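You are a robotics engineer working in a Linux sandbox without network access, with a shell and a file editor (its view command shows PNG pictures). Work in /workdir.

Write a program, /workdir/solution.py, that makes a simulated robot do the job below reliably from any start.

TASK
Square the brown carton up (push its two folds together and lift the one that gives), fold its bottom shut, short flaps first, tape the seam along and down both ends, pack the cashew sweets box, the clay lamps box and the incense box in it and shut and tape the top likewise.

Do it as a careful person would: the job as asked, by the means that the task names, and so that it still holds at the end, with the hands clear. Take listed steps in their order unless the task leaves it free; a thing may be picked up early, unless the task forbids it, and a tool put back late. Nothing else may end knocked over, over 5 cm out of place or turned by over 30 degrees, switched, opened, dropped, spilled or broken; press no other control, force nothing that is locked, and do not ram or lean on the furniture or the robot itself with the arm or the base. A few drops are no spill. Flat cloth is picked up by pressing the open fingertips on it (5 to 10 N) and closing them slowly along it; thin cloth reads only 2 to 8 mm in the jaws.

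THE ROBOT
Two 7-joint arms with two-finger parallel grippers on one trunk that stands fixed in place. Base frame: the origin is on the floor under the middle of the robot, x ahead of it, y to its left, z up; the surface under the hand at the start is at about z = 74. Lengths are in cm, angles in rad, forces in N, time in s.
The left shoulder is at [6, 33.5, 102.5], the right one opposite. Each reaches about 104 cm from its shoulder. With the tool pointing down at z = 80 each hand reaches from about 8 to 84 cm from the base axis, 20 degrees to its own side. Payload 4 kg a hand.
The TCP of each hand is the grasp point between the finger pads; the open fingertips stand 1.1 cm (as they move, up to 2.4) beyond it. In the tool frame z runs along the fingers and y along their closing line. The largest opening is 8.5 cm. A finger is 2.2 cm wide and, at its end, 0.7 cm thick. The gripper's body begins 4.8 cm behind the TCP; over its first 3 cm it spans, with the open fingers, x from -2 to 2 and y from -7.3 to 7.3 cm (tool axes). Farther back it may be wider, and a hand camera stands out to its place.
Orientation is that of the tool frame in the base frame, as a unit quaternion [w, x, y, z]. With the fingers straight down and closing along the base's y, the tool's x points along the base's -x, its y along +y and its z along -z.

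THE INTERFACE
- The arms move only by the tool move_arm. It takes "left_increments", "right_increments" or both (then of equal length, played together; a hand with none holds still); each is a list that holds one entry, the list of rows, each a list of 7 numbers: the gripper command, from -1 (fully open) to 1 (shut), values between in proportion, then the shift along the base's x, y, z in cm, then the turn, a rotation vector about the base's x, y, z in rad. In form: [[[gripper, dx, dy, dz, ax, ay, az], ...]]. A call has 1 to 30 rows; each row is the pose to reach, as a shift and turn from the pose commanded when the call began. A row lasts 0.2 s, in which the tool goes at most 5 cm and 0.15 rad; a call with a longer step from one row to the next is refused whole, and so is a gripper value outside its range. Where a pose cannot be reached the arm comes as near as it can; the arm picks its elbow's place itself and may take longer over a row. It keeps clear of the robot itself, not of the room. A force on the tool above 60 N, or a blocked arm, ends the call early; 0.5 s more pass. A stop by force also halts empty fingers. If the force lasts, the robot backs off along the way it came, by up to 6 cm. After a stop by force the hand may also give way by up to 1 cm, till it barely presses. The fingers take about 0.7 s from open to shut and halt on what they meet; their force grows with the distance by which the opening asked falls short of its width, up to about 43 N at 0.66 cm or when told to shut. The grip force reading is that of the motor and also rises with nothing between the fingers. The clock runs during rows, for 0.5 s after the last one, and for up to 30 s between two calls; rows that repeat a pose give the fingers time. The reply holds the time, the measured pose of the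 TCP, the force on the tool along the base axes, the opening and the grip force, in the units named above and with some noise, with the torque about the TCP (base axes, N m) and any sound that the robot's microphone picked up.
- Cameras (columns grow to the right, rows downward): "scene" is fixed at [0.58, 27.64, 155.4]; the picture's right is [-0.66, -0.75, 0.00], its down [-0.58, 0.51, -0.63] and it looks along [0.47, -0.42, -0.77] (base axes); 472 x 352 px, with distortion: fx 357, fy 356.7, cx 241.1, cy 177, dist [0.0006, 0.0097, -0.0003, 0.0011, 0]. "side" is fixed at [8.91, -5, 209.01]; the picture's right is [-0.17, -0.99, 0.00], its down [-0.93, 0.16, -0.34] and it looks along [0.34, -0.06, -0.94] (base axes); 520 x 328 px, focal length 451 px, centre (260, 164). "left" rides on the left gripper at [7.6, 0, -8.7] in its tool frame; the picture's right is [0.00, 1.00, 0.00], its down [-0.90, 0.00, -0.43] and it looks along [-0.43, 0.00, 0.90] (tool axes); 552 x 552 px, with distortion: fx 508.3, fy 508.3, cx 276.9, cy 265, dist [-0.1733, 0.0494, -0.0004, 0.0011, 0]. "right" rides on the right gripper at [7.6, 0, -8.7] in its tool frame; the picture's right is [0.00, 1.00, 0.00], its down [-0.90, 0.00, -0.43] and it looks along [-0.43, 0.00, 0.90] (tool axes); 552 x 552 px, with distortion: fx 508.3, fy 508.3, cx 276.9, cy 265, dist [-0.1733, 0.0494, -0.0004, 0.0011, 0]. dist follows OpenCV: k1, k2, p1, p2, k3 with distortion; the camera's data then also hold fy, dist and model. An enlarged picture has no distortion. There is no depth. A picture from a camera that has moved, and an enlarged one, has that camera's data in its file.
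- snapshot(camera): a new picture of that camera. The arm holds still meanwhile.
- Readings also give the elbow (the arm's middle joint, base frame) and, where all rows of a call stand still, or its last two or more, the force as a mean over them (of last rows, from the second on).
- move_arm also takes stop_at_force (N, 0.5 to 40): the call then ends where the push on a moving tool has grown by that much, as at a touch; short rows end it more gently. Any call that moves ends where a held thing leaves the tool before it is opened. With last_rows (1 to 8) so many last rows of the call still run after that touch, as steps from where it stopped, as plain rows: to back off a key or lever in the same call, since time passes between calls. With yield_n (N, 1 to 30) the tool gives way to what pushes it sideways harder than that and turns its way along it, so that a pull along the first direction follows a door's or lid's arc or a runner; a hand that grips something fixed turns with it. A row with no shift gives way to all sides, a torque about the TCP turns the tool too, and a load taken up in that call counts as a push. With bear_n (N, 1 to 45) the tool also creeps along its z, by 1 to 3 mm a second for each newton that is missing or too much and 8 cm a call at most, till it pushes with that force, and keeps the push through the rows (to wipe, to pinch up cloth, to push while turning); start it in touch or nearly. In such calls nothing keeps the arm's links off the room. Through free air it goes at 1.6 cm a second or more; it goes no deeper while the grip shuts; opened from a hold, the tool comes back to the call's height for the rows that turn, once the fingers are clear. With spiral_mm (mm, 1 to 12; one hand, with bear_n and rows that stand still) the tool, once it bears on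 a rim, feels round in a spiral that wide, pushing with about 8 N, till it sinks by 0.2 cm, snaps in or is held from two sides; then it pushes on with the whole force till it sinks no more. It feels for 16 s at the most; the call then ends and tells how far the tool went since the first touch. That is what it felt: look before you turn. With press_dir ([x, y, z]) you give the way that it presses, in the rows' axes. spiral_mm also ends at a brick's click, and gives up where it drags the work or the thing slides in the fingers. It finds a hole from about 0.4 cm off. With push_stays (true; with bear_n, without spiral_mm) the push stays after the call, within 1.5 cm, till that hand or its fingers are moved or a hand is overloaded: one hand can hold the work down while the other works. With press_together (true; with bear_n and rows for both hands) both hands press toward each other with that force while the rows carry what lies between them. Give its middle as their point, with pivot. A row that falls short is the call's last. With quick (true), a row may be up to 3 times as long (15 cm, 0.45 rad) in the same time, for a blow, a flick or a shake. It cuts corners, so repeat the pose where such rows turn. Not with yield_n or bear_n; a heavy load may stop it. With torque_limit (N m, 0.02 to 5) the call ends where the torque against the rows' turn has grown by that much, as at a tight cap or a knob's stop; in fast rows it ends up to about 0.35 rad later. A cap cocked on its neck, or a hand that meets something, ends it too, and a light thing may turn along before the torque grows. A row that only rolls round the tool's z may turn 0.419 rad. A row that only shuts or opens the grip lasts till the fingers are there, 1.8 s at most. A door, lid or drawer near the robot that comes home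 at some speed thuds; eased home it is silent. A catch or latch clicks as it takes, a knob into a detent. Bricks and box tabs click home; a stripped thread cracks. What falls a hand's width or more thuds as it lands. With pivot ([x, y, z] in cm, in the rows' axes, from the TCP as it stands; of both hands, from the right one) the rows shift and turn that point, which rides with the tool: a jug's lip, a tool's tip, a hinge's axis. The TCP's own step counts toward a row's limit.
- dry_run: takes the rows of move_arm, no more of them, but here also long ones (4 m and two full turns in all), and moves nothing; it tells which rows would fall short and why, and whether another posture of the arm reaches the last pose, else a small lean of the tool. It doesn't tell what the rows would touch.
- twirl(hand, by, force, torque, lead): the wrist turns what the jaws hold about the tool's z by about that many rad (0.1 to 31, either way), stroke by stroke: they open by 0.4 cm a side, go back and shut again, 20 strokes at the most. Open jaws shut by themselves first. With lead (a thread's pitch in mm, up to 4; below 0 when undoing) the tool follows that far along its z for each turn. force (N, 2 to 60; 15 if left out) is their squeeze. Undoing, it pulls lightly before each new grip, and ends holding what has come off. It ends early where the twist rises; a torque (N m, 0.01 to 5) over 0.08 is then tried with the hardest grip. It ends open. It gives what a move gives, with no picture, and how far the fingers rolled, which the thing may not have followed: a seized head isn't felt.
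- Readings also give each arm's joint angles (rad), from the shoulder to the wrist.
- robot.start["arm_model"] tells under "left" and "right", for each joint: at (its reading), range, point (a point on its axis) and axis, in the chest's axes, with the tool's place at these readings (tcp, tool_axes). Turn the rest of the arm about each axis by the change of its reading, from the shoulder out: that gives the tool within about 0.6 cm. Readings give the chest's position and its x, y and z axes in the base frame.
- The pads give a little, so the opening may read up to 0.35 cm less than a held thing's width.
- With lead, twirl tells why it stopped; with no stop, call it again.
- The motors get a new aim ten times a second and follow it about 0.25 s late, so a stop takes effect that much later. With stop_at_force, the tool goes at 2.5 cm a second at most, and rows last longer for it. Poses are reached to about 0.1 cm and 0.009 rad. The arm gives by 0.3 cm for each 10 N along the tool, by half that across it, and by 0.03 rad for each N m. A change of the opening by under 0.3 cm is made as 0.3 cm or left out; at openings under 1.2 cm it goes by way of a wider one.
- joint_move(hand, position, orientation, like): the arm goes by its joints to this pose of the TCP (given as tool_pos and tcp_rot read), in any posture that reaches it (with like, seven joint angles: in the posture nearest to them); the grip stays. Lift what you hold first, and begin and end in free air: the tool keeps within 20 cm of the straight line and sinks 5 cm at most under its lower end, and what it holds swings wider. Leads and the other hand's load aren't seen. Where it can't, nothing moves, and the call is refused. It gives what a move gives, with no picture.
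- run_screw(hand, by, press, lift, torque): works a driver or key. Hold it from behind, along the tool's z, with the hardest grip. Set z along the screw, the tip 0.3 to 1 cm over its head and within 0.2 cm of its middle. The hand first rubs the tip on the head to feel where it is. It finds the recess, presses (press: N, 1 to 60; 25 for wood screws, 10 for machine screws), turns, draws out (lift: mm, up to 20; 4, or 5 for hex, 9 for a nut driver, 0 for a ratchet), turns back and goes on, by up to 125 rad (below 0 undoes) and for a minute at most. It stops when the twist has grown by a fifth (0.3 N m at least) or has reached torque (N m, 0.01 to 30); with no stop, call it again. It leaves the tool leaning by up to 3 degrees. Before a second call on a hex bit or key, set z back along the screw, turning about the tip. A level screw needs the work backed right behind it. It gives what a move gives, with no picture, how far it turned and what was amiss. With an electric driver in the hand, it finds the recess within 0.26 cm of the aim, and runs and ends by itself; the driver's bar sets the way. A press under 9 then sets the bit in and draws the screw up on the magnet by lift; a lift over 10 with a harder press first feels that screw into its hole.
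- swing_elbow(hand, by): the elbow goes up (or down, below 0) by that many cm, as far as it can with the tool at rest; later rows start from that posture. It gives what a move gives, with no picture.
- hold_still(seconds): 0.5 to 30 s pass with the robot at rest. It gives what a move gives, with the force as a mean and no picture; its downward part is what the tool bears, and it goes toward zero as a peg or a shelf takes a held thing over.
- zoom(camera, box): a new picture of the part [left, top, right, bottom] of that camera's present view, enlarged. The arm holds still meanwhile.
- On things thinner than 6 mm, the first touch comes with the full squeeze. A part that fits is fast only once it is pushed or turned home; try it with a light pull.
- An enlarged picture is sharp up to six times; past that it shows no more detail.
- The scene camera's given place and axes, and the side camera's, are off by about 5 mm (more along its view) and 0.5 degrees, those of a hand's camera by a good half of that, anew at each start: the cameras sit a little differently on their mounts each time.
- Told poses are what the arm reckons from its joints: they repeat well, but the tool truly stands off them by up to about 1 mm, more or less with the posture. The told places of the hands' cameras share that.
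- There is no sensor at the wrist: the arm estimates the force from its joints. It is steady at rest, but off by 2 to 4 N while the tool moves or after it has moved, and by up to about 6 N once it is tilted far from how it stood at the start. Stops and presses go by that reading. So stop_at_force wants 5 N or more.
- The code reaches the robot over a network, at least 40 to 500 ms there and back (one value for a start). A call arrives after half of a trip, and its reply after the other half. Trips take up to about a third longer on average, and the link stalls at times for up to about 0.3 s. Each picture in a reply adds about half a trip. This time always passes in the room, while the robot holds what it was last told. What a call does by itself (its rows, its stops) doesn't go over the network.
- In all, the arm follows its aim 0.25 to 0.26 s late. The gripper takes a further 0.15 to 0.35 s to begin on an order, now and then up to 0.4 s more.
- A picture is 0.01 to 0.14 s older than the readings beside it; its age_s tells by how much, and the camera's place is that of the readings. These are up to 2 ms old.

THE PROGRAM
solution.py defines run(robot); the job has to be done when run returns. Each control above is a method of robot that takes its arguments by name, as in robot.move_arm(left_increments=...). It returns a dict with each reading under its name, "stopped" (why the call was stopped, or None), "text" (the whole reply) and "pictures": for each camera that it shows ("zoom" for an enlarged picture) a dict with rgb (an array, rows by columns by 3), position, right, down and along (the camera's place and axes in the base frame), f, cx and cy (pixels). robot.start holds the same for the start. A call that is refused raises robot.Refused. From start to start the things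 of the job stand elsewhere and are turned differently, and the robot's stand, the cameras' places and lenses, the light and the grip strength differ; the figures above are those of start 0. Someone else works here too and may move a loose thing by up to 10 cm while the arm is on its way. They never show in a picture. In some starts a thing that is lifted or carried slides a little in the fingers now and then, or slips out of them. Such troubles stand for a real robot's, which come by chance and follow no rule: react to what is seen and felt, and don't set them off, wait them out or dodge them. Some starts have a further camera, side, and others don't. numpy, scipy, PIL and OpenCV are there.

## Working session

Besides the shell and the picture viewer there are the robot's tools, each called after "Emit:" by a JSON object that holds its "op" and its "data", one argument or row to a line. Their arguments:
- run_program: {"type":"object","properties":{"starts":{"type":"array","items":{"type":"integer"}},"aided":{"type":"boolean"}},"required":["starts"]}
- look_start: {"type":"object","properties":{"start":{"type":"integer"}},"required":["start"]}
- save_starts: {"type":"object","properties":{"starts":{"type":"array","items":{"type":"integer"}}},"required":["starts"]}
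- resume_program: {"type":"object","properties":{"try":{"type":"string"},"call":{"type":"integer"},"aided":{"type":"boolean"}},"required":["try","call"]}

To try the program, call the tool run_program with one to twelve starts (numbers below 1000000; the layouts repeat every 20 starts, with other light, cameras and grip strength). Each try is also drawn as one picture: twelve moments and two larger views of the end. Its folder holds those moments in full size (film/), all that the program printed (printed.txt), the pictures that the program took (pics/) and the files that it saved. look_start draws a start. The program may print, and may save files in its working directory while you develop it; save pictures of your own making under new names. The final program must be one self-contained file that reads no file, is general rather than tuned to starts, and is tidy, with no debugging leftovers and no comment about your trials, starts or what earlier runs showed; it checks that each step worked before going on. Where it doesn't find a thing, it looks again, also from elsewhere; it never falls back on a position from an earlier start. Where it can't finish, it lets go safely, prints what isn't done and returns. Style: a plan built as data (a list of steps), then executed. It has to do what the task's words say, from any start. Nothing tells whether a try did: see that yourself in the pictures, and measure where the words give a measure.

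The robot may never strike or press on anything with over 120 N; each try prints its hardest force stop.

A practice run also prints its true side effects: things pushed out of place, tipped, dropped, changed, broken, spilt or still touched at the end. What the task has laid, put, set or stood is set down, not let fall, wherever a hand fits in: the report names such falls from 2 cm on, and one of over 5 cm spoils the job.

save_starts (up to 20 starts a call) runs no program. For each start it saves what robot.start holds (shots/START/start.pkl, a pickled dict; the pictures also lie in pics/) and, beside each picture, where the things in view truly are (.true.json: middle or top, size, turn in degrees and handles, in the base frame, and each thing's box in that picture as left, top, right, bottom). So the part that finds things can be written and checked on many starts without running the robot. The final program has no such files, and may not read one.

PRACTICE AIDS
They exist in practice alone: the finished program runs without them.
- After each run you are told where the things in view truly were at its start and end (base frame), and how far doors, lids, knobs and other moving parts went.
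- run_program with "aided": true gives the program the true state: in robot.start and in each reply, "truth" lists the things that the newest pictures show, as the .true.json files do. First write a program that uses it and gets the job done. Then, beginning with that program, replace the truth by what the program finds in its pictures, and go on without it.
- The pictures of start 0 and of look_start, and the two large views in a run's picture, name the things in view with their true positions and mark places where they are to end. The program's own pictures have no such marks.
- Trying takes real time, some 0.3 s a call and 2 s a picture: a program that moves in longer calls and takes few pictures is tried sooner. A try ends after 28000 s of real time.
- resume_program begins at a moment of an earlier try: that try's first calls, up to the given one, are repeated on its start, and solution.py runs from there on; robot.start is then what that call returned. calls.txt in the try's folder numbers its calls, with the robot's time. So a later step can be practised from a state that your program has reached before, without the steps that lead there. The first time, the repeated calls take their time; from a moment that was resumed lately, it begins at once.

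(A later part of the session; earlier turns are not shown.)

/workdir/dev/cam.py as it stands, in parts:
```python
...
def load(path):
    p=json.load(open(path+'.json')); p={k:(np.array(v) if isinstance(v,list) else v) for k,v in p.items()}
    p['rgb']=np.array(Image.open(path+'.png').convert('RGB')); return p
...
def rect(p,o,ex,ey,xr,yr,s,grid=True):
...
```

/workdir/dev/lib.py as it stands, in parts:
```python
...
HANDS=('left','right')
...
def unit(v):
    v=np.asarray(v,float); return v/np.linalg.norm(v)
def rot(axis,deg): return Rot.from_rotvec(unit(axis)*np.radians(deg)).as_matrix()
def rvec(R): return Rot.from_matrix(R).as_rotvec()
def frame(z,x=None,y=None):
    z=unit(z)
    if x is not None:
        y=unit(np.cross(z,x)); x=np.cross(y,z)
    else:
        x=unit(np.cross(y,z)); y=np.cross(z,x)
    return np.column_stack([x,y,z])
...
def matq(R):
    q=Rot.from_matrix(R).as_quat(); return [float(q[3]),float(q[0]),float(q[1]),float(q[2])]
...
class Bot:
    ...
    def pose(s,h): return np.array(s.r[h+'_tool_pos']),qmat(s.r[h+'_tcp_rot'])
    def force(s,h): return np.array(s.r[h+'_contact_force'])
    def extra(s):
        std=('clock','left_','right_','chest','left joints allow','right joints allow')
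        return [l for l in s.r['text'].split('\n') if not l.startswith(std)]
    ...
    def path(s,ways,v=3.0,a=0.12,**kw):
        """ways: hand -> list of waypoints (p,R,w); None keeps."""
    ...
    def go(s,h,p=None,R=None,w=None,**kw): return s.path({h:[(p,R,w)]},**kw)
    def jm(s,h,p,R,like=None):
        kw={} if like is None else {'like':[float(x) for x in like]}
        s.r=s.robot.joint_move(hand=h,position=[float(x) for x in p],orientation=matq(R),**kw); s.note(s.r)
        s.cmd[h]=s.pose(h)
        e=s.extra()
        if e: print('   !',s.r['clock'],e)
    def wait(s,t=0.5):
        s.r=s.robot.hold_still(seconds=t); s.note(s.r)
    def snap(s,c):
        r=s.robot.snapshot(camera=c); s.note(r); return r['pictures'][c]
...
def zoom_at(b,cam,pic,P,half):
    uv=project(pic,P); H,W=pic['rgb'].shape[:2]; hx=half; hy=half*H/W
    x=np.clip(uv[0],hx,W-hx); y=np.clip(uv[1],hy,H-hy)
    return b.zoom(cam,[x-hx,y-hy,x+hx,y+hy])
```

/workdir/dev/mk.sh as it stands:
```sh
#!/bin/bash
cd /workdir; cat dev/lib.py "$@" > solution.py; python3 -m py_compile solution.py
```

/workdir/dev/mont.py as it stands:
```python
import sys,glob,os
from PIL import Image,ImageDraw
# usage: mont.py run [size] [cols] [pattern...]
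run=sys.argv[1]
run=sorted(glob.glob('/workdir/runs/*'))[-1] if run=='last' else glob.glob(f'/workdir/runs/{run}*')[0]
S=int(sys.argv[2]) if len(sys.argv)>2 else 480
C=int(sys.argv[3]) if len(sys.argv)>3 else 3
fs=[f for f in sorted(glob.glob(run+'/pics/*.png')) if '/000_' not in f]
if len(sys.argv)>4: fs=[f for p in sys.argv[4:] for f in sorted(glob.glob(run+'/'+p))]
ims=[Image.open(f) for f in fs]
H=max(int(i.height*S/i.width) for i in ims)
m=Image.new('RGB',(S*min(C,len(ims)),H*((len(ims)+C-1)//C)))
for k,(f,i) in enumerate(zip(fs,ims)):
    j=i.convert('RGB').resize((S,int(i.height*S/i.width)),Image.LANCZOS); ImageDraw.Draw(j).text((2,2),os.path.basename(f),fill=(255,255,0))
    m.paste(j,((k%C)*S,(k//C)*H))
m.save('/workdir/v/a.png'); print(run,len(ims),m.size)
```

```bash
cd /workdir && head -c 1500 runs/012_start13/printed.txt; cd dev && python3 -c "
from cam import *
import pickle
ims=[]
for i in range(20):
    s=pickle.load(open(f'../shots/{i}/start.pkl','rb'))
    a=rect(s['pictures']['side'],[0,0,74],[0,-1,0],[1,0,0],(-75,100),(0,120),2.8,grid=False)
    b=rect(s['pictures']['scene'],[0,0,74],[0,-1,0],[1,0,0],(-75,100),(0,120),2.8,grid=False)
    m=a.sum(2)==0; a[m]=b[m]
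    ov=a.copy()
    for y in range(-60,100,20): cv2.line(ov,(int((y+75)*2.8),0),(int((y+75)*2.8),999),(255,255,0) if y==0 else (0,255,255),1)
    for x in range(20,120,20): cv2.line(ov,(0,int((120-x)*2.8)),(999,int((120-x)*2.8)),(255,255,0) if x==40 else (0,255,255),1)
    a=cv2.addWeighted(a,0.7,ov,0.3,0)
    cv2.putText(a,str(i),(5,25),0,0.9,(255,0,0),2)
    ims.append(a)
Image.fromarray(np.vstack([np.hstack(ims[r*4:r*4+4]) for r in range(5)])).save('../v/a.png')
"
```

```text
   ! 36.7 ['the left upper arm leant on something, up to 67 N', 'hardest press of base, trunk or arm so far: 66 N', 'stops so far: 1', 'stopped in row 13 (left hand): the arm was blocked (upper arm on something outside); the commanded pose is now the measured one']
   ! 38.9 ['the left upper arm leant on something, up to 57 N', 'hardest press of base, trunk or arm so far: 66 N', 'stops so far: 2', 'stopped in row 3 (left hand): the arm was blocked (upper arm on something outside); the commanded pose is now the measured one']
left off [ 46.49 -16.2   93.04] [ 0.5 -1.   0.9] 96.8 0 [46.5, -5.0, 74.2]
   ! 40.6 ['hardest press of base, trunk or arm so far: 66 N', 'stops so far: 2']
th 110 [ 46.49 -13.46  92.85] [ 0.4 -3.5  4.5] 101.1 0 [46.5, -3.6, 74.2]
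   ! 42.1 ['hardest press of base, trunk or arm so far: 66 N', 'stops so far: 2']
th 120 [ 46.51 -10.44  92.02] [-0.6  1.6 13.2] 111.8 0 [46.5, -3.6, 74.2]
   ! 43.7 ['hardest press of base, trunk or arm so far: 66 N', 'stops so far: 2']
th 130 [46.57 -8.73 89.79] [ 1.5 -6.2  4.8] 131.6 4 [46.6, -6.0, 75.0]
   ! 45.4 ['hardest press of base, trunk or arm so far: 66 N', 'stops so far: 2']
th 140 [46.86 -7.77 89.2 ] [ -4.9 -29.2  35.9] 135.0 4 [46.9, -5.8, 75.0]
   ! 46.9 ['the left upper arm leant on something, up to 9 N', 'hardest press of base, trunk or arm so far: 66 N', 'stops so far: 3, the hardest at 67 N', 'stopped in row 3 (right hand): the force on the tool passed its limit at 67 N (the readings are from after the stop);
```

View /workdir/v/a.png

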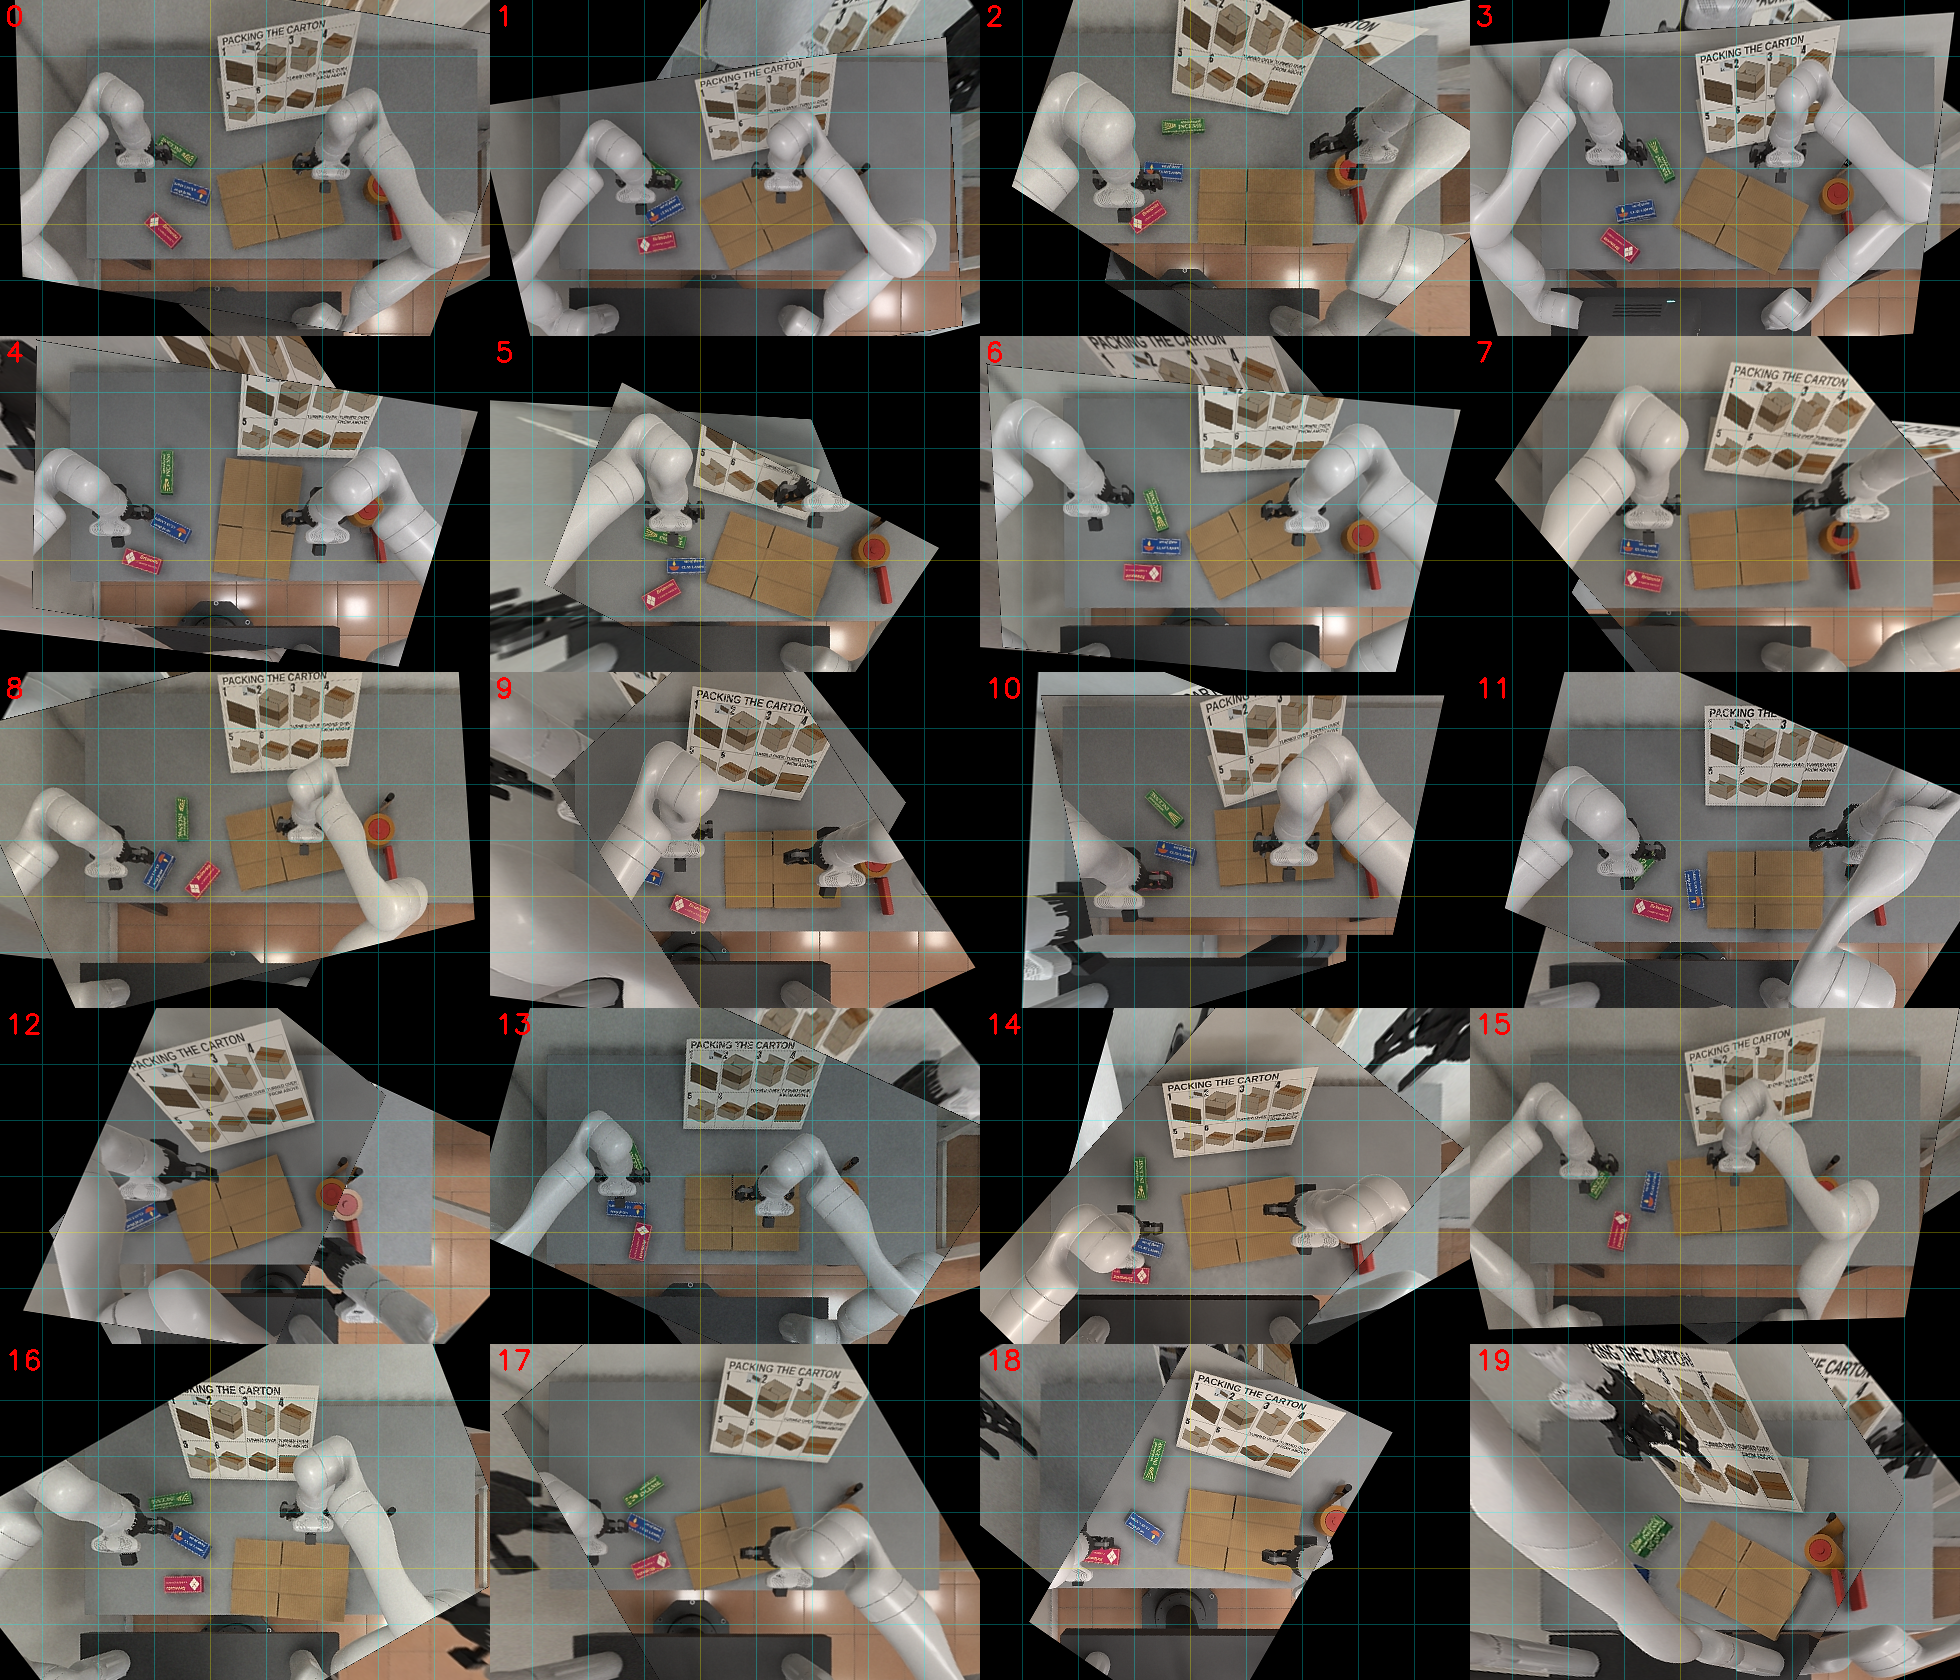

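```bash
cd /workdir && cat >> dev/lib.py <<'EOF'
class Arm:
    def __init__(s,model,chest):
        s.q0=np.array(model['at']); s.range=np.array(model['range'])
        s.pts=np.array(model['point'])+chest; s.ax=np.array([unit(a) for a in model['axis']])
        s.p0=np.array(model['tcp'])+chest; s.R0=Rot.from_matrix(np.array(model['tool_axes']).T).as_matrix()
        s.K=np.array([np.cross(np.eye(3),a) for a in s.ax]); s.K2=s.K@s.K
    def fk(s,q):
        d=(np.asarray(q)-s.q0)[:,None,None]
        turns=np.eye(3)+np.sin(d)*s.K+(1-np.cos(d))*s.K2
        R,t=np.eye(3),np.zeros(3); pts=np.zeros((7,3)); ax=np.zeros((7,3))
        for i in range(7):
            pts[i]=R@s.pts[i]+t; ax[i]=R@s.ax[i]
            R=R@turns[i]; t=pts[i]-R@s.pts[i]
        return R@s.p0+t,R@s.R0,pts,ax
    def swivel(s,pts):
        a=unit(pts[5]-pts[1]); up=unit(Z-a*a[2]); e=pts[3]-pts[1]
        return np.degrees(np.arctan2(e@np.cross(up,a),e@up))*np.sign(s.pts[0][1])
    def track(s,q,p,R,n=6):
        q=np.array(q,float)
        for _ in range(n):
            p1,R1,pts,ax=s.fk(q)
            e=np.r_[(p-p1)/30,rvec(R@R1.T)]
            if np.abs(e).max()<1e-4: break
            J=np.vstack([np.cross(ax,p1-pts).T/30,ax.T])
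            q+=J.T@np.linalg.solve(J@J.T+1e-4*np.eye(6),e)
        return q
    def solve(s,p,R,sw,flip=1):
        """posture with the elbow swung outward by sw degrees"""
        S=s.pts[1]; l1=np.linalg.norm(s.pts[3]-S); l2=np.linalg.norm(s.pts[5]-s.pts[3]); l3=np.linalg.norm(s.p0-s.pts[5])
        side=np.sign(S[1])
        W=p-l3*R[:,2]; d=np.linalg.norm(W-S)
        if d>l1+l2-0.3 or d<abs(l1-l2)+1: return None
        a=(W-S)/d; up=unit(Z-a*a[2]); c=(l1*l1+d*d-l2*l2)/(2*d)
        E=S+c*a+np.sqrt(l1*l1-c*c)*(np.cos(np.radians(sw))*up+np.sin(np.radians(sw))*side*np.cross(up,a))
        m=np.array([1,side,1]); u,f,z=(E-S)*m/l1,(W-E)*m/l2,R[:,2]*m; x=R[:,0]*m
        ang=lambda a,b,n: np.arctan2(np.cross(a,b)@n,a@b)
        a2=unit(np.cross(Z,u)); a4=unit(np.cross(u,f)); a6=unit(np.cross(f,z))*flip
        q=np.array([-np.arctan2(u[1],u[0]),np.arccos(u[2]),ang(a2,a4,u),np.arccos(u@f),ang(a4,a6,f),flip*np.arccos(np.clip(f@z,-1,1)),ang(a6,np.cross(z,x),z)+np.pi/2+s.j7])
        q[6]=(q[6]+np.pi)%(2*np.pi)-np.pi
        return q
    j7=0.0
    def margin(s,q): return np.minimum(q-s.range[:,0],s.range[:,1]-q)
EOF
cd dev && python3 -c "
from lib import *
import cam
from PIL import Image
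for i in (0,5,11,12):
  s=pickle.load(open(f'../shots/{i}/start.pkl','rb'))
  for h in HANDS:
    A=Arm(s['arm_model'][h],s['chest position']); q=np.array(s[h+'_joint angles'])
    p,R,pts,ax=A.fk(q); sw=A.swivel(pts); print(i,h,q,round(sw,1),A.solve(p,R,sw), pts[3])
s=pickle.load(open(f'../shots/0/start.pkl','rb'))
A=Arm(s['arm_model']['right'],s['chest position']); p,R,pts,ax=A.fk([-0.876, 1.883, -1.552, 1.798, -0.321, 0.745, 2.023]); print(p,matq(R),pts[3],A.solve(p,R,A.swivel(pts)))
# compare plain tracking with the robot's own choice
q=np.array(s['right_joint angles']); p0,R0,_,_=A.fk(q)
for t in np.linspace(0,1,20): q=A.track(q,p0*(1-t)+t*np.array([44,-60,104]),R0)
print(q,'robot',[-1.307, 0.831, -1.522, 1.365, 0.836, 1.67, 3.061])
ims=[]
for i in (0,8,4,6):
    s=pickle.load(open(f'../shots/{i}/start.pkl','rb'))
    ims.append(cam.rect(s['pictures']['side'],[0,0,0],[0,1,0],[-1,0,0],(40,80),(-50,-10),12))
Image.fromarray(np.hstack(ims)).save('../v/a.png')
"
```

```text
0 left [-0.09  0.53 -0.71  1.36  0.35  1.37  2.52] 23.4 [-0.1   0.52 -0.74  1.37  0.35  1.38  0.93] [ 26.85  35.56 138.93]
0 right [-0.63  0.53 -1.09  1.54  0.48  1.35  2.63] 33.0 [-0.64  0.52 -1.12  1.56  0.48  1.36  1.04] [ 22.44 -45.99 138.96]
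5 left [ 0.36  0.46 -0.36  1.44  0.17  1.27  2.41] 11.0 [ 0.36  0.46 -0.38  1.44  0.17  1.27  0.82] [ 23.62  26.95 140.2 ]
5 right [-0.57  0.63 -1.32  1.49  0.61  1.49  2.38] 44.5 [-0.59  0.61 -1.36  1.51  0.6   1.5   0.79] [ 25.85 -46.92 136.89]
11 left [ 0.35  0.42 -0.34  1.36  0.14  1.38  2.45] 10.1 [ 0.35  0.41 -0.37  1.37  0.15  1.39  0.85] [ 22.08  27.7  141.  ]
11 right [ 0.49  0.36  0.97  1.5  -0.3   1.44 -2.65] -22.3 [ 0.47  0.37  0.94  1.48 -0.3   1.43  2.04] [ 19.84 -26.55 141.7 ]
12 left [ 0.63  0.64  1.24  1.58 -0.61  1.36 -2.47] -41.2 [ 0.61  0.66  1.2   1.56 -0.62  1.35  2.22] [ 27.24  18.63 135.83]
12 right [ 0.02  0.59 -0.69  1.27  0.37  1.4   2.46] 24.7 [ 0.02  0.58 -0.71  1.28  0.37  1.41  0.87] [ 29.13 -33.12 137.61]
[ 50.09 -12.05 105.92] [0.601182348063921, -0.3759033526315869, -0.37453037325657246, -0.5974976597150616] [ 30.88 -64.66  90.15] [-0.89  1.87 -1.57  1.82 -0.32  0.74  0.43]
[-1.24  0.61 -1.12  1.37  0.55  1.49  3.29] robot [-1.307, 0.831, -1.522, 1.365, 0.836, 1.67, 3.061]
```

View /workdir/v/a.png

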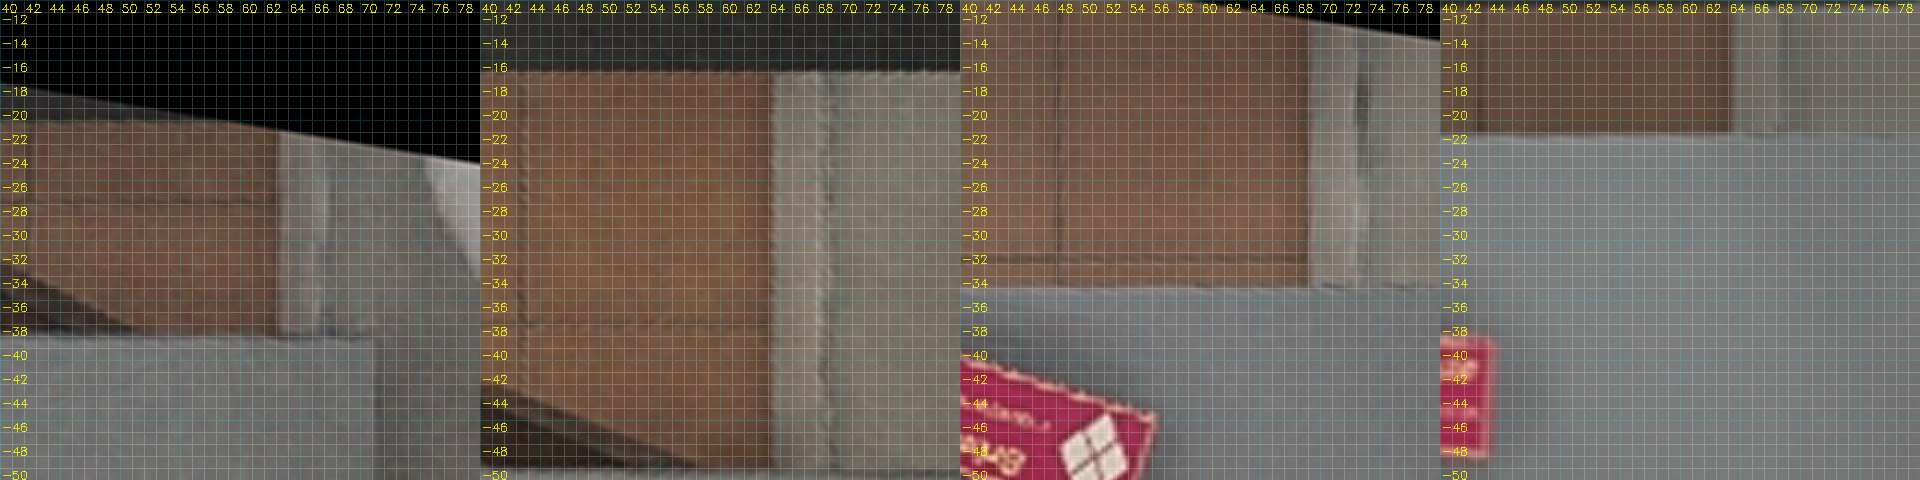

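```bash
cd /workdir && sed -i 's/    j7=0.0/    j7=np.pi\/2/' dev/lib.py && sed -i "s/std=('clock',/std=('stops so far','hardest press','clock',/" dev/lib.py && cat >> dev/lib.py <<'EOF'
def arms(robot):
    s=robot.start if 'arm_model' in robot.start else pickle.load(open('/workdir/shots/0/start.pkl','rb'))
    return {h:Arm(s['arm_model'][h],s['chest position']) for h in HANDS}
DOWN=frame(-Z,x=X)
def ready(b,A):
    for h,y in (('left',22),('right',-30)):
        p=np.array([42,y,108.]); b.jm(h,p,DOWN,like=A[h].solve(p,DOWN,10))
ROLLER=np.array([14.15,-5.05,0])
def gun_grip(a,x=-5.0):
    a=np.radians(a)
    return np.array([x,-1.7,0.3]),frame([np.sin(a),0,-np.cos(a)],x=[np.cos(a),0,np.sin(a)])
EOF
cat > dev/e4.py <<'EOF'
def run(robot):
    b=Bot(robot); A=arms(robot); sc=robot.start['pictures']['scene']; sd=robot.start['pictures']['side']
    def short(tag):
        g=b.truth.get('red tape gun',{})
        print(tag,b.pose('right')[0],b.force('right'),np.array(b.r['right_moment']),b.r['right_width'],b.r['right_grip_force'],g.get('centre'),g.get('yaw'),g.get('tilt'),g.get('handles'),np.array(b.r['right_joint angles']))
    ready(b,A); b.snap('scene'); short('ready')
    G=np.array([48.9,-50.6,76.9]); RG=rot(Z,10)
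    gp,gR=gun_grip(35)
    p=G+RG@gp; R=RG@gR
    b.path({'right':[(p+8*Z,R,5.5)],'left':[([46.5,2,80],DOWN,4)]})
    b.go('right',p,v=1.5); b.go('right',w=0); short('gripped'); b.snap('right')
    b.go('right',p+6*Z,v=1); b.wait(1); short('lifted')
    b.go('right',p+28*Z); short('lifted'); b.snap('right')
    b.go('left',[46.5,2,76],v=0.4,stop_at_force=8); b.go('left',b.cmd['left'][0]-0.6*Z); print(b.pose('left')[0],b.force('left'))
    def gun(pr,tilt=0):
        Rg=rot(Y,-tilt)@np.column_stack([-Z,X,-Y])
        return (np.array(pr)+Rg@(gp-ROLLER),Rg@gR)
    b.path({'right':[gun([57,-23.5,84])]}); short('over')
    b.path({'right':[gun([57,-23.5,78])]})
    b.path({'right':[gun([57,-23.5,75])]},v=0.3,stop_at_force=6); short('touch')
    p0=b.cmd['right'][0]
    b.go('right',p0-0.3*Z); short('press')
    for k in range(1,5):
        b.go('right',p0-0.3*Z-3*k*X,v=0.6); short('drag')
    zoom_at(b,'scene',sc,[48,-23.5,80],60)
    print([t for t in b.r['truth'] if 'tape' in t['name']])
EOF
dev/mk.sh dev/e4.py
```

```text
(no output)
```

Emit:
{"op": "run_program", "data": {
  "starts": [13],
  "aided": true
}}

```text
start 13: the program ran to its end; ended at 59 s after 22 calls; force stops 0; side effects: gift carton left is still touched; gift tape gun is still touched; picture: runs/013_start13/film.png
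truly, at the start (base frame, cm): brown carton middle [46.5, -6.5, 74.2], turned -90.0 degrees; cashew sweets box middle [35.6, 21.0, 75.7], turned 167.0 degrees; brown carton inside top [42.0, -6.5, 82.8], turned -90.0 degrees; clay lamps box middle [47.0, 25.9, 75.9], turned 86.0 degrees; incense box middle [65.8, 23.6, 75.2], turned -157.0 degrees; brown carton back wall middle [46.5, -23.5, 75.2], turned to 178.0 degrees (shut 90.0, open 0.0); brown carton left wall middle [46.5, -3.0, 74.9], turned to 2.0 degrees (shut 90.0, open 0.0); brown carton back bottom flap middle [37.1, -23.5, 75.2], turned to 0.0 degrees (shut 90.0, open 0.0); brown carton front bottom flap middle [37.1, -6.5, 74.2], turned to 0.0 degrees (shut 90.0, open 0.0); brown carton left bottom flap middle [37.5, -3.0, 74.9], turned to 0.0 degrees (shut 90.0, open 0.0); brown carton back top flap middle [55.9, -23.5, 75.2], turned to 0.0 degrees (shut 90.0, open 0.0); brown carton front top flap middle [55.9, -6.5, 74.2], turned to 0.0 degrees (shut 90.0, open 0.0); brown carton left top flap middle [55.5, -3.0, 74.9], turned to 0.0 degrees (shut 90.0, open 0.0)
truly, at the end (base frame, cm): brown carton middle [46.5, -6.5, 74.2], turned -90.0 degrees; cashew sweets box middle [35.6, 21.0, 75.7], turned 167.0 degrees; brown carton inside top [42.1, -6.5, 82.8], turned -90.0 degrees; clay lamps box middle [47.0, 25.9, 75.9], turned 86.0 degrees; incense box middle [65.8, 23.6, 75.2], turned -157.0 degrees; brown carton left wall middle [46.5, -3.0, 74.9], turned to 2.0 degrees (shut 90.0, open 0.0); red tape gun middle [50.2, -22.8, 90.7], turned 91.0 degrees; brown carton left bottom flap middle [37.5, -3.0, 74.9], turned to 0.0 degrees (shut 90.0, open 0.0); brown carton left top flap middle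 [55.5, -3.0, 74.9], turned to 0.0 degrees (shut 90.0, open 0.0); brown carton front bottom flap middle [37.1, -6.5, 74.2], turned to 0.0 degrees (shut 90.0, open 0.0); brown carton front top flap middle [55.9, -6.5, 74.2], turned to 0.0 degrees (shut 90.0, open 0.0); brown carton back wall middle [46.5, -23.5, 75.2], turned to 178.0 degrees (shut 90.0, open 0.0); brown carton back top flap middle [55.9, -23.5, 75.1], turned to 0.4 degrees (shut 90.0, open 0.0); brown carton back bottom flap middle [37.1, -23.5, 75.2], turned to 0.0 degrees (shut 90.0, open 0.0); carton leaflet middle [85.9, -15.0, 87.3], turned -90.0 degrees
truly, parts that move: brown carton back wall turns from 90 (shut) to 0 (open) degrees: 178 at the start, 178 to 178 on the way, 178 at the end; brown carton left wall turns from 90 (shut) to 0 (open) degrees: 2 at the start, 2 to 2 on the way, 2 at the end; brown carton back bottom flap turns from 90 (shut) to 0 (open) degrees: 0 at the start, 0 to 0 on the way, 0 at the end; brown carton front bottom flap turns from 90 (shut) to 0 (open) degrees: 0 at the start, 0 to 0 on the way, 0 at the end; brown carton left bottom flap turns from 90 (shut) to 0 (open) degrees: 0 at the start, 0 to 0 on the way, 0 at the end; brown carton back top flap turns from 90 (shut) to 0 (open) degrees: 0 at the start, 0 to 0.5 on the way, 0.4 at the end; brown carton front top flap turns from 90 (shut) to 0 (open) degrees: 0 at the start, 0 to 0 on the way, 0 at the end; brown carton left top flap turns from 90 (shut) to 0 (open) degrees: 0 at the start, 0 to 0 on the way, 0 at the end
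ready [ 41.96 -30.04 108.01] [ 1.1 -2.1  0.4] [0.35 0.21 0.01] 8.51 0.0 [48.9, -50.6, 76.9] 10.0 0 [[40.0, -53.9, 76.9]] [-0.54  0.18 -0.74  1.6   0.12  1.41 -0.21]
gripped [ 44.33 -53.1   77.16] [ 0.  -0.5  3.1] [-0.26  0.01  0.23] 2.21 22.7 [48.9, -50.6, 76.9] 10.0 0 [[40.0, -53.9, 76.9]] [-1.36  0.9  -0.73  2.3  -0.03 -0.22  1.14]
lifted [ 44.27 -53.11  83.19] [ 1.5 -1.5 -5.5] [-0.08  0.3   0.27] 2.21 23.0 [49.0, -50.5, 82.3] 10.0 10 [[40.2, -53.8, 83.9]] [-1.42  0.72 -0.82  2.27 -0.07 -0.03  1.07]
lifted [ 44.25 -53.06 105.16] [-0.3  0.3 -4.2] [-0.4   0.16  0.  ] 2.21 22.4 [49.0, -50.5, 104.3] 10.0 10 [[40.2, -53.8, 105.9]] [-1.91  0.25 -1.27  1.93 -0.32  0.74  1.06]
   ! 38.5 ["stopped in row 10 (left hand): the force on the tool changed by as much as was asked; the commanded pose now lies on the row's line, as far along as the tool got"]
[46.53  1.77 77.05] [-2.5 -0.8  9.9]
over [ 60.4  -23.89 103.11] [-0.5  0.7 -4. ] [-0.15  0.03  0.01] 2.21 23.1 [62.2, -22.9, 98.0] 88.0 100 [[60.4, -24.6, 107.2]] [-0.58  0.81 -0.57  1.25 -0.56  1.36 -1.26]
   ! 48.5 ["stopped in row 7 (right hand): the force on the tool changed by as much as was asked; the commanded pose now lies on the row's line, as far along as the tool got"]
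touch [ 60.41 -23.82  95.77] [ 0.9  0.8 -2.2] [-0.16  0.28  0.18] 2.21 23.0 [62.1, -22.9, 90.7] 90.0 100 [[60.4, -24.5, 99.9]] [-0.58  0.91 -0.57  1.33 -0.54  1.24 -1.16]
press [ 60.45 -23.83  95.77] [1.4 0.5 3.8] [-0.15  0.29  0.18] 2.21 22.2 [62.2, -22.9, 90.7] 91.0 100 [[60.5, -24.5, 99.9]] [-0.58  0.91 -0.57  1.32 -0.54  1.24 -1.16]
drag [ 57.48 -23.79  95.81] [2.8 2.4 1.2] [0.05 0.34 0.39] 2.21 23.1 [59.2, -22.8, 90.7] 90.0 100 [[57.5, -24.5, 99.9]] [-0.63  0.86 -0.58  1.45 -0.56  1.2  -1.11]
drag [ 54.47 -23.8   95.83] [2.6 1.6 6. ] [-0.05  0.37  0.18] 2.21 23.0 [56.2, -22.8, 90.7] 90.0 100 [[54.5, -24.5, 99.9]] [-0.67  0.81 -0.59  1.56 -0.58  1.16 -1.06]
drag [ 51.49 -23.82  95.85] [3.9 2.2 5.6] [0.09 0.57 0.42] 2.21 22.8 [53.2, -22.8, 90.7] 90.0 100 [[51.5, -24.5, 99.9]] [-0.72  0.77 -0.61  1.67 -0.6   1.13 -1.01]
drag [ 48.49 -23.79  95.81] [2.2 1.9 7.2] [-0.02  0.44  0.23] 2.21 22.9 [50.2, -22.8, 90.7] 90.0 100 [[48.5, -24.5, 99.9]] [-0.77  0.73 -0.63  1.77 -0.61  1.1  -0.97]
[{'name': 'red tape gun', 'centre': [50.2, -22.8, 90.7], 'size': [30.7, 12.5, 5.8], 'yaw': 90.0, 'tilt': 100, 'foot_top_z': [75.1, 106.3], 'handles': [[48.5, -24.5, 99.9]]}]
```

```bash
cd /workdir; python3 dev/mont.py last 472 4
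```

```text
/workdir/runs/013_start13 4 (1888, 472)
```

View /workdir/v/a.png

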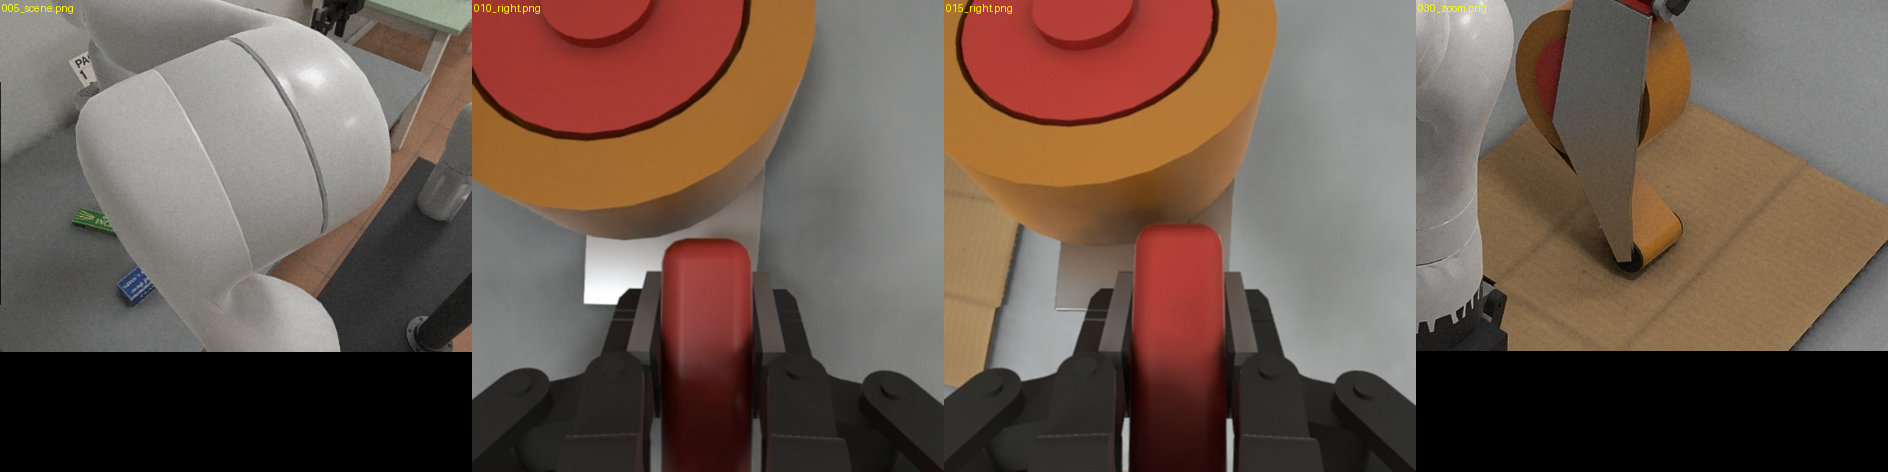

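```bash
cd /workdir && cat > dev/e4.py <<'EOF'
def run(robot):
    b=Bot(robot); A=arms(robot); b.w={'left':4,'right':0}
    sc=pickle.load(open('/workdir/shots/13/start.pkl','rb'))['pictures']['scene']
    def short(tag):
        g=b.truth.get('red tape gun',{})
        print(tag,b.pose('right')[0],b.force('right'),np.array(b.r['right_moment']),b.r['right_width'],g.get('centre'),g.get('yaw'),g.get('tilt'),g.get('handles'))
    gp,gR=gun_grip(45)
    def gun(pr,tilt=0):
        Rg=rot(Y,-tilt)@np.column_stack([-Z,X,-Y])
        return (np.array(pr)+Rg@(gp-ROLLER),Rg@gR)
    b.go('right',b.cmd['right'][0]+3*Z)
    for y,t in ((-31,0),(-24,-25),(-17,-37)):
        b.path({'right':[gun([51,y,79],t)]})
        b.path({'right':[gun([51,y,75],t)]},v=0.3,stop_at_force=6); short(f'touch {t}')
        p0=b.cmd['right'][0]
        b.go('right',p0-0.5*Z); b.wait(1); short('press')
        for k in range(1,3):
            b.go('right',p0-0.5*Z-5*k*X,v=0.6); short('drag')
        b.go('right',b.cmd['right'][0]+3*Z,v=0.6); short('up')
        zoom_at(b,'scene',sc,[48,-23.5,80],60)
EOF
dev/mk.sh dev/e4.py
```

```text
(no output)
```

Emit:
{"op": "resume_program", "data": {
  "try": "013_start13",
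  "call": 21,
  "aided": true
}}

```text
start 13: the program ran to its end; ended at 111 s after 25 calls; force stops 0; side effects: gift carton left is still touched; gift tape gun is still touched; picture: runs/014_start13/film.png
truly, at the start (base frame, cm): brown carton middle [46.5, -6.5, 74.2], turned -90.0 degrees; cashew sweets box middle [35.6, 21.0, 75.7], turned 167.0 degrees; brown carton inside top [42.0, -6.5, 82.8], turned -90.0 degrees; clay lamps box middle [47.0, 25.9, 75.9], turned 86.0 degrees; incense box middle [65.8, 23.6, 75.2], turned -157.0 degrees; brown carton back wall middle [46.5, -23.5, 75.2], turned to 178.0 degrees (shut 90.0, open 0.0); brown carton left wall middle [46.5, -3.0, 74.9], turned to 2.0 degrees (shut 90.0, open 0.0); brown carton back bottom flap middle [37.1, -23.5, 75.2], turned to 0.0 degrees (shut 90.0, open 0.0); brown carton front bottom flap middle [37.1, -6.5, 74.2], turned to 0.0 degrees (shut 90.0, open 0.0); brown carton left bottom flap middle [37.5, -3.0, 74.9], turned to 0.0 degrees (shut 90.0, open 0.0); brown carton back top flap middle [55.9, -23.5, 75.2], turned to 0.0 degrees (shut 90.0, open 0.0); brown carton front top flap middle [55.9, -6.5, 74.2], turned to 0.0 degrees (shut 90.0, open 0.0); brown carton left top flap middle [55.5, -3.0, 74.9], turned to 0.0 degrees (shut 90.0, open 0.0)
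truly, at the end (base frame, cm): brown carton middle [46.5, -6.5, 74.2], turned -90.0 degrees; cashew sweets box middle [35.6, 21.0, 75.7], turned 167.0 degrees; brown carton inside top [42.1, -6.5, 82.8], turned -90.0 degrees; clay lamps box middle [47.0, 25.9, 75.9], turned 86.0 degrees; incense box middle [65.8, 23.6, 75.2], turned -157.0 degrees; brown carton left wall middle [46.5, -3.0, 74.9], turned to 2.0 degrees (shut 90.0, open 0.0); red tape gun middle [53.4, -17.4, 87.3], turned -179.0 degrees; brown carton left bottom flap middle [37.5, -3.0, 74.9], turned to 0.0 degrees (shut 90.0, open 0.0); brown carton left top flap middle [55.5, -3.0, 74.9], turned to 0.0 degrees (shut 90.0, open 0.0); brown carton front bottom flap middle [37.1, -6.5, 74.2], turned to 0.0 degrees (shut 90.0, open 0.0); brown carton front top flap middle [55.9, -6.6, 74.2], turned to 0.0 degrees (shut 90.0, open 0.0); brown carton back top flap middle [55.8, -23.5, 75.1], turned to 0.4 degrees (shut 90.0, open 0.0); brown carton back wall middle [46.5, -23.5, 75.2], turned to 178.0 degrees (shut 90.0, open 0.0); brown carton back bottom flap middle [37.1, -23.5, 75.1], turned to 0.4 degrees (shut 90.0, open 0.0); carton leaflet middle [85.9, -15.0, 87.3], turned -90.0 degrees
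truly, parts that move: brown carton back wall turns from 90 (shut) to 0 (open) degrees: 178 at the start, 178 to 178 on the way, 178 at the end; brown carton left wall turns from 90 (shut) to 0 (open) degrees: 2 at the start, 2 to 2 on the way, 2 at the end; brown carton back bottom flap turns from 90 (shut) to 0 (open) degrees: 0 at the start, 0 to 0.4 on the way, 0.4 at the end; brown carton front bottom flap turns from 90 (shut) to 0 (open) degrees: 0 at the start, 0 to 0 on the way, 0 at the end; brown carton left bottom flap turns from 90 (shut) to 0 (open) degrees: 0 at the start, 0 to 0 on the way, 0 at the end; brown carton back top flap turns from 90 (shut) to 0 (open) degrees: 0 at the start, 0 to 0.5 on the way, 0.4 at the end; brown carton front top flap turns from 90 (shut) to 0 (open) degrees: 0 at the start, 0 to 0 on the way, 0 at the end; brown carton left top flap turns from 90 (shut) to 0 (open) degrees: 0 at the start, 0 to 0 on the way, 0 at the end
   ! 64.0 ["stopped in row 9 (right hand): the force on the tool changed by as much as was asked; the commanded pose now lies on the row's line, as far along as the tool got"]
touch 0 [ 54.22 -31.33  95.89] [-0.1  1.7 -3. ] [-0.16  0.1   0.04] 2.21 [56.0, -31.4, 90.7] -90.0 89 [[54.2, -31.3, 100.0]]
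press [ 54.29 -31.32  95.73] [0.  1.4 3.7] [-0.2   0.28  0.03] 2.21 [56.0, -31.4, 90.5] -93.0 89 [[54.3, -31.2, 99.9]]
drag [ 49.34 -31.38  95.73] [2.2 2.6 2.6] [0.06 0.32 0.12] 2.21 [51.1, -31.4, 90.5] -82.0 90 [[49.3, -31.3, 99.9]]
drag [ 44.32 -31.35  95.73] [2.5 2.5 3.7] [-0.15  0.33  0.19] 2.21 [46.1, -31.4, 90.5] -84.0 89 [[44.3, -31.3, 99.9]]
up [ 44.23 -31.29  98.39] [-1.9  1.7 -4.2] [-0.13 -0.01 -0.13] 2.21 [46.0, -31.3, 93.2] -79.0 89 [[44.2, -31.2, 102.5]]
   ! 81.2 ["stopped in row 11 (right hand): the force on the tool changed by as much as was asked; the commanded pose now lies on the row's line, as far along as the tool got"]
touch -25 [ 62.18 -24.31  92.59] [ 1.9  3.4 -4.8] [-0.18  0.26  0.42] 2.21 [61.5, -24.3, 87.2] -180.0 90 [[64.0, -24.3, 96.4]]
press [ 62.12 -24.32  92.42] [1.9 3.9 2.1] [-0.21  0.9   0.34] 2.21 [61.4, -24.3, 87.0] -180.0 90 [[64.0, -24.3, 96.2]]
drag [ 57.14 -24.29  92.41] [3.5 0.1 1.2] [0.36 1.07 0.29] 2.21 [56.4, -24.3, 87.0] -179.0 89 [[59.0, -24.3, 96.1]]
drag [ 52.17 -24.35  92.37] [3.7 1.4 3.1] [0.19 1.01 0.34] 2.21 [51.4, -24.4, 87.0] -180.0 89 [[54.0, -24.3, 96.1]]
up [ 52.18 -24.26  95.14] [ 2.9  1.3 -7.3] [0.21 0.36 0.29] 2.21 [51.5, -24.3, 89.7] -179.0 89 [[53.9, -24.2, 98.9]]
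   ! 98.9 ["stopped in row 11 (right hand): the force on the tool changed by as much as was asked; the commanded pose now lies on the row's line, as far along as the tool got"]
touch -37 [ 65.15 -17.39  89.98] [ 2.7  1.2 -3.8] [0.13 0.51 0.3 ] 2.21 [63.4, -17.4, 84.8] -179.0 89 [[67.6, -17.3, 93.3]]
press [ 64.96 -17.29  89.63] [4.  0.5 3.3] [0.05 1.08 0.4 ] 2.21 [63.1, -17.3, 84.5] -179.0 90 [[67.5, -17.3, 92.9]]
drag [ 60.05 -17.36  89.56] [4.2 1.7 2.5] [0.14 1.2  0.41] 2.21 [58.2, -17.4, 84.5] -179.0 89 [[62.6, -17.3, 92.8]]
drag [ 55.18 -17.34  89.59] [2.8 0.  1.9] [0.39 1.19 0.13] 2.21 [53.3, -17.4, 84.5] -179.0 89 [[57.8, -17.3, 92.9]]
up [ 55.15 -17.35  92.46] [ 2.4  1.8 -6.3] [0.08 0.21 0.27] 2.21 [53.4, -17.4, 87.3] -179.0 89 [[57.6, -17.3, 95.8]]
```

```bash
cd /workdir; python3 dev/mont.py last 600 3
```

```text
/workdir/runs/014_start13 3 (1800, 446)
```

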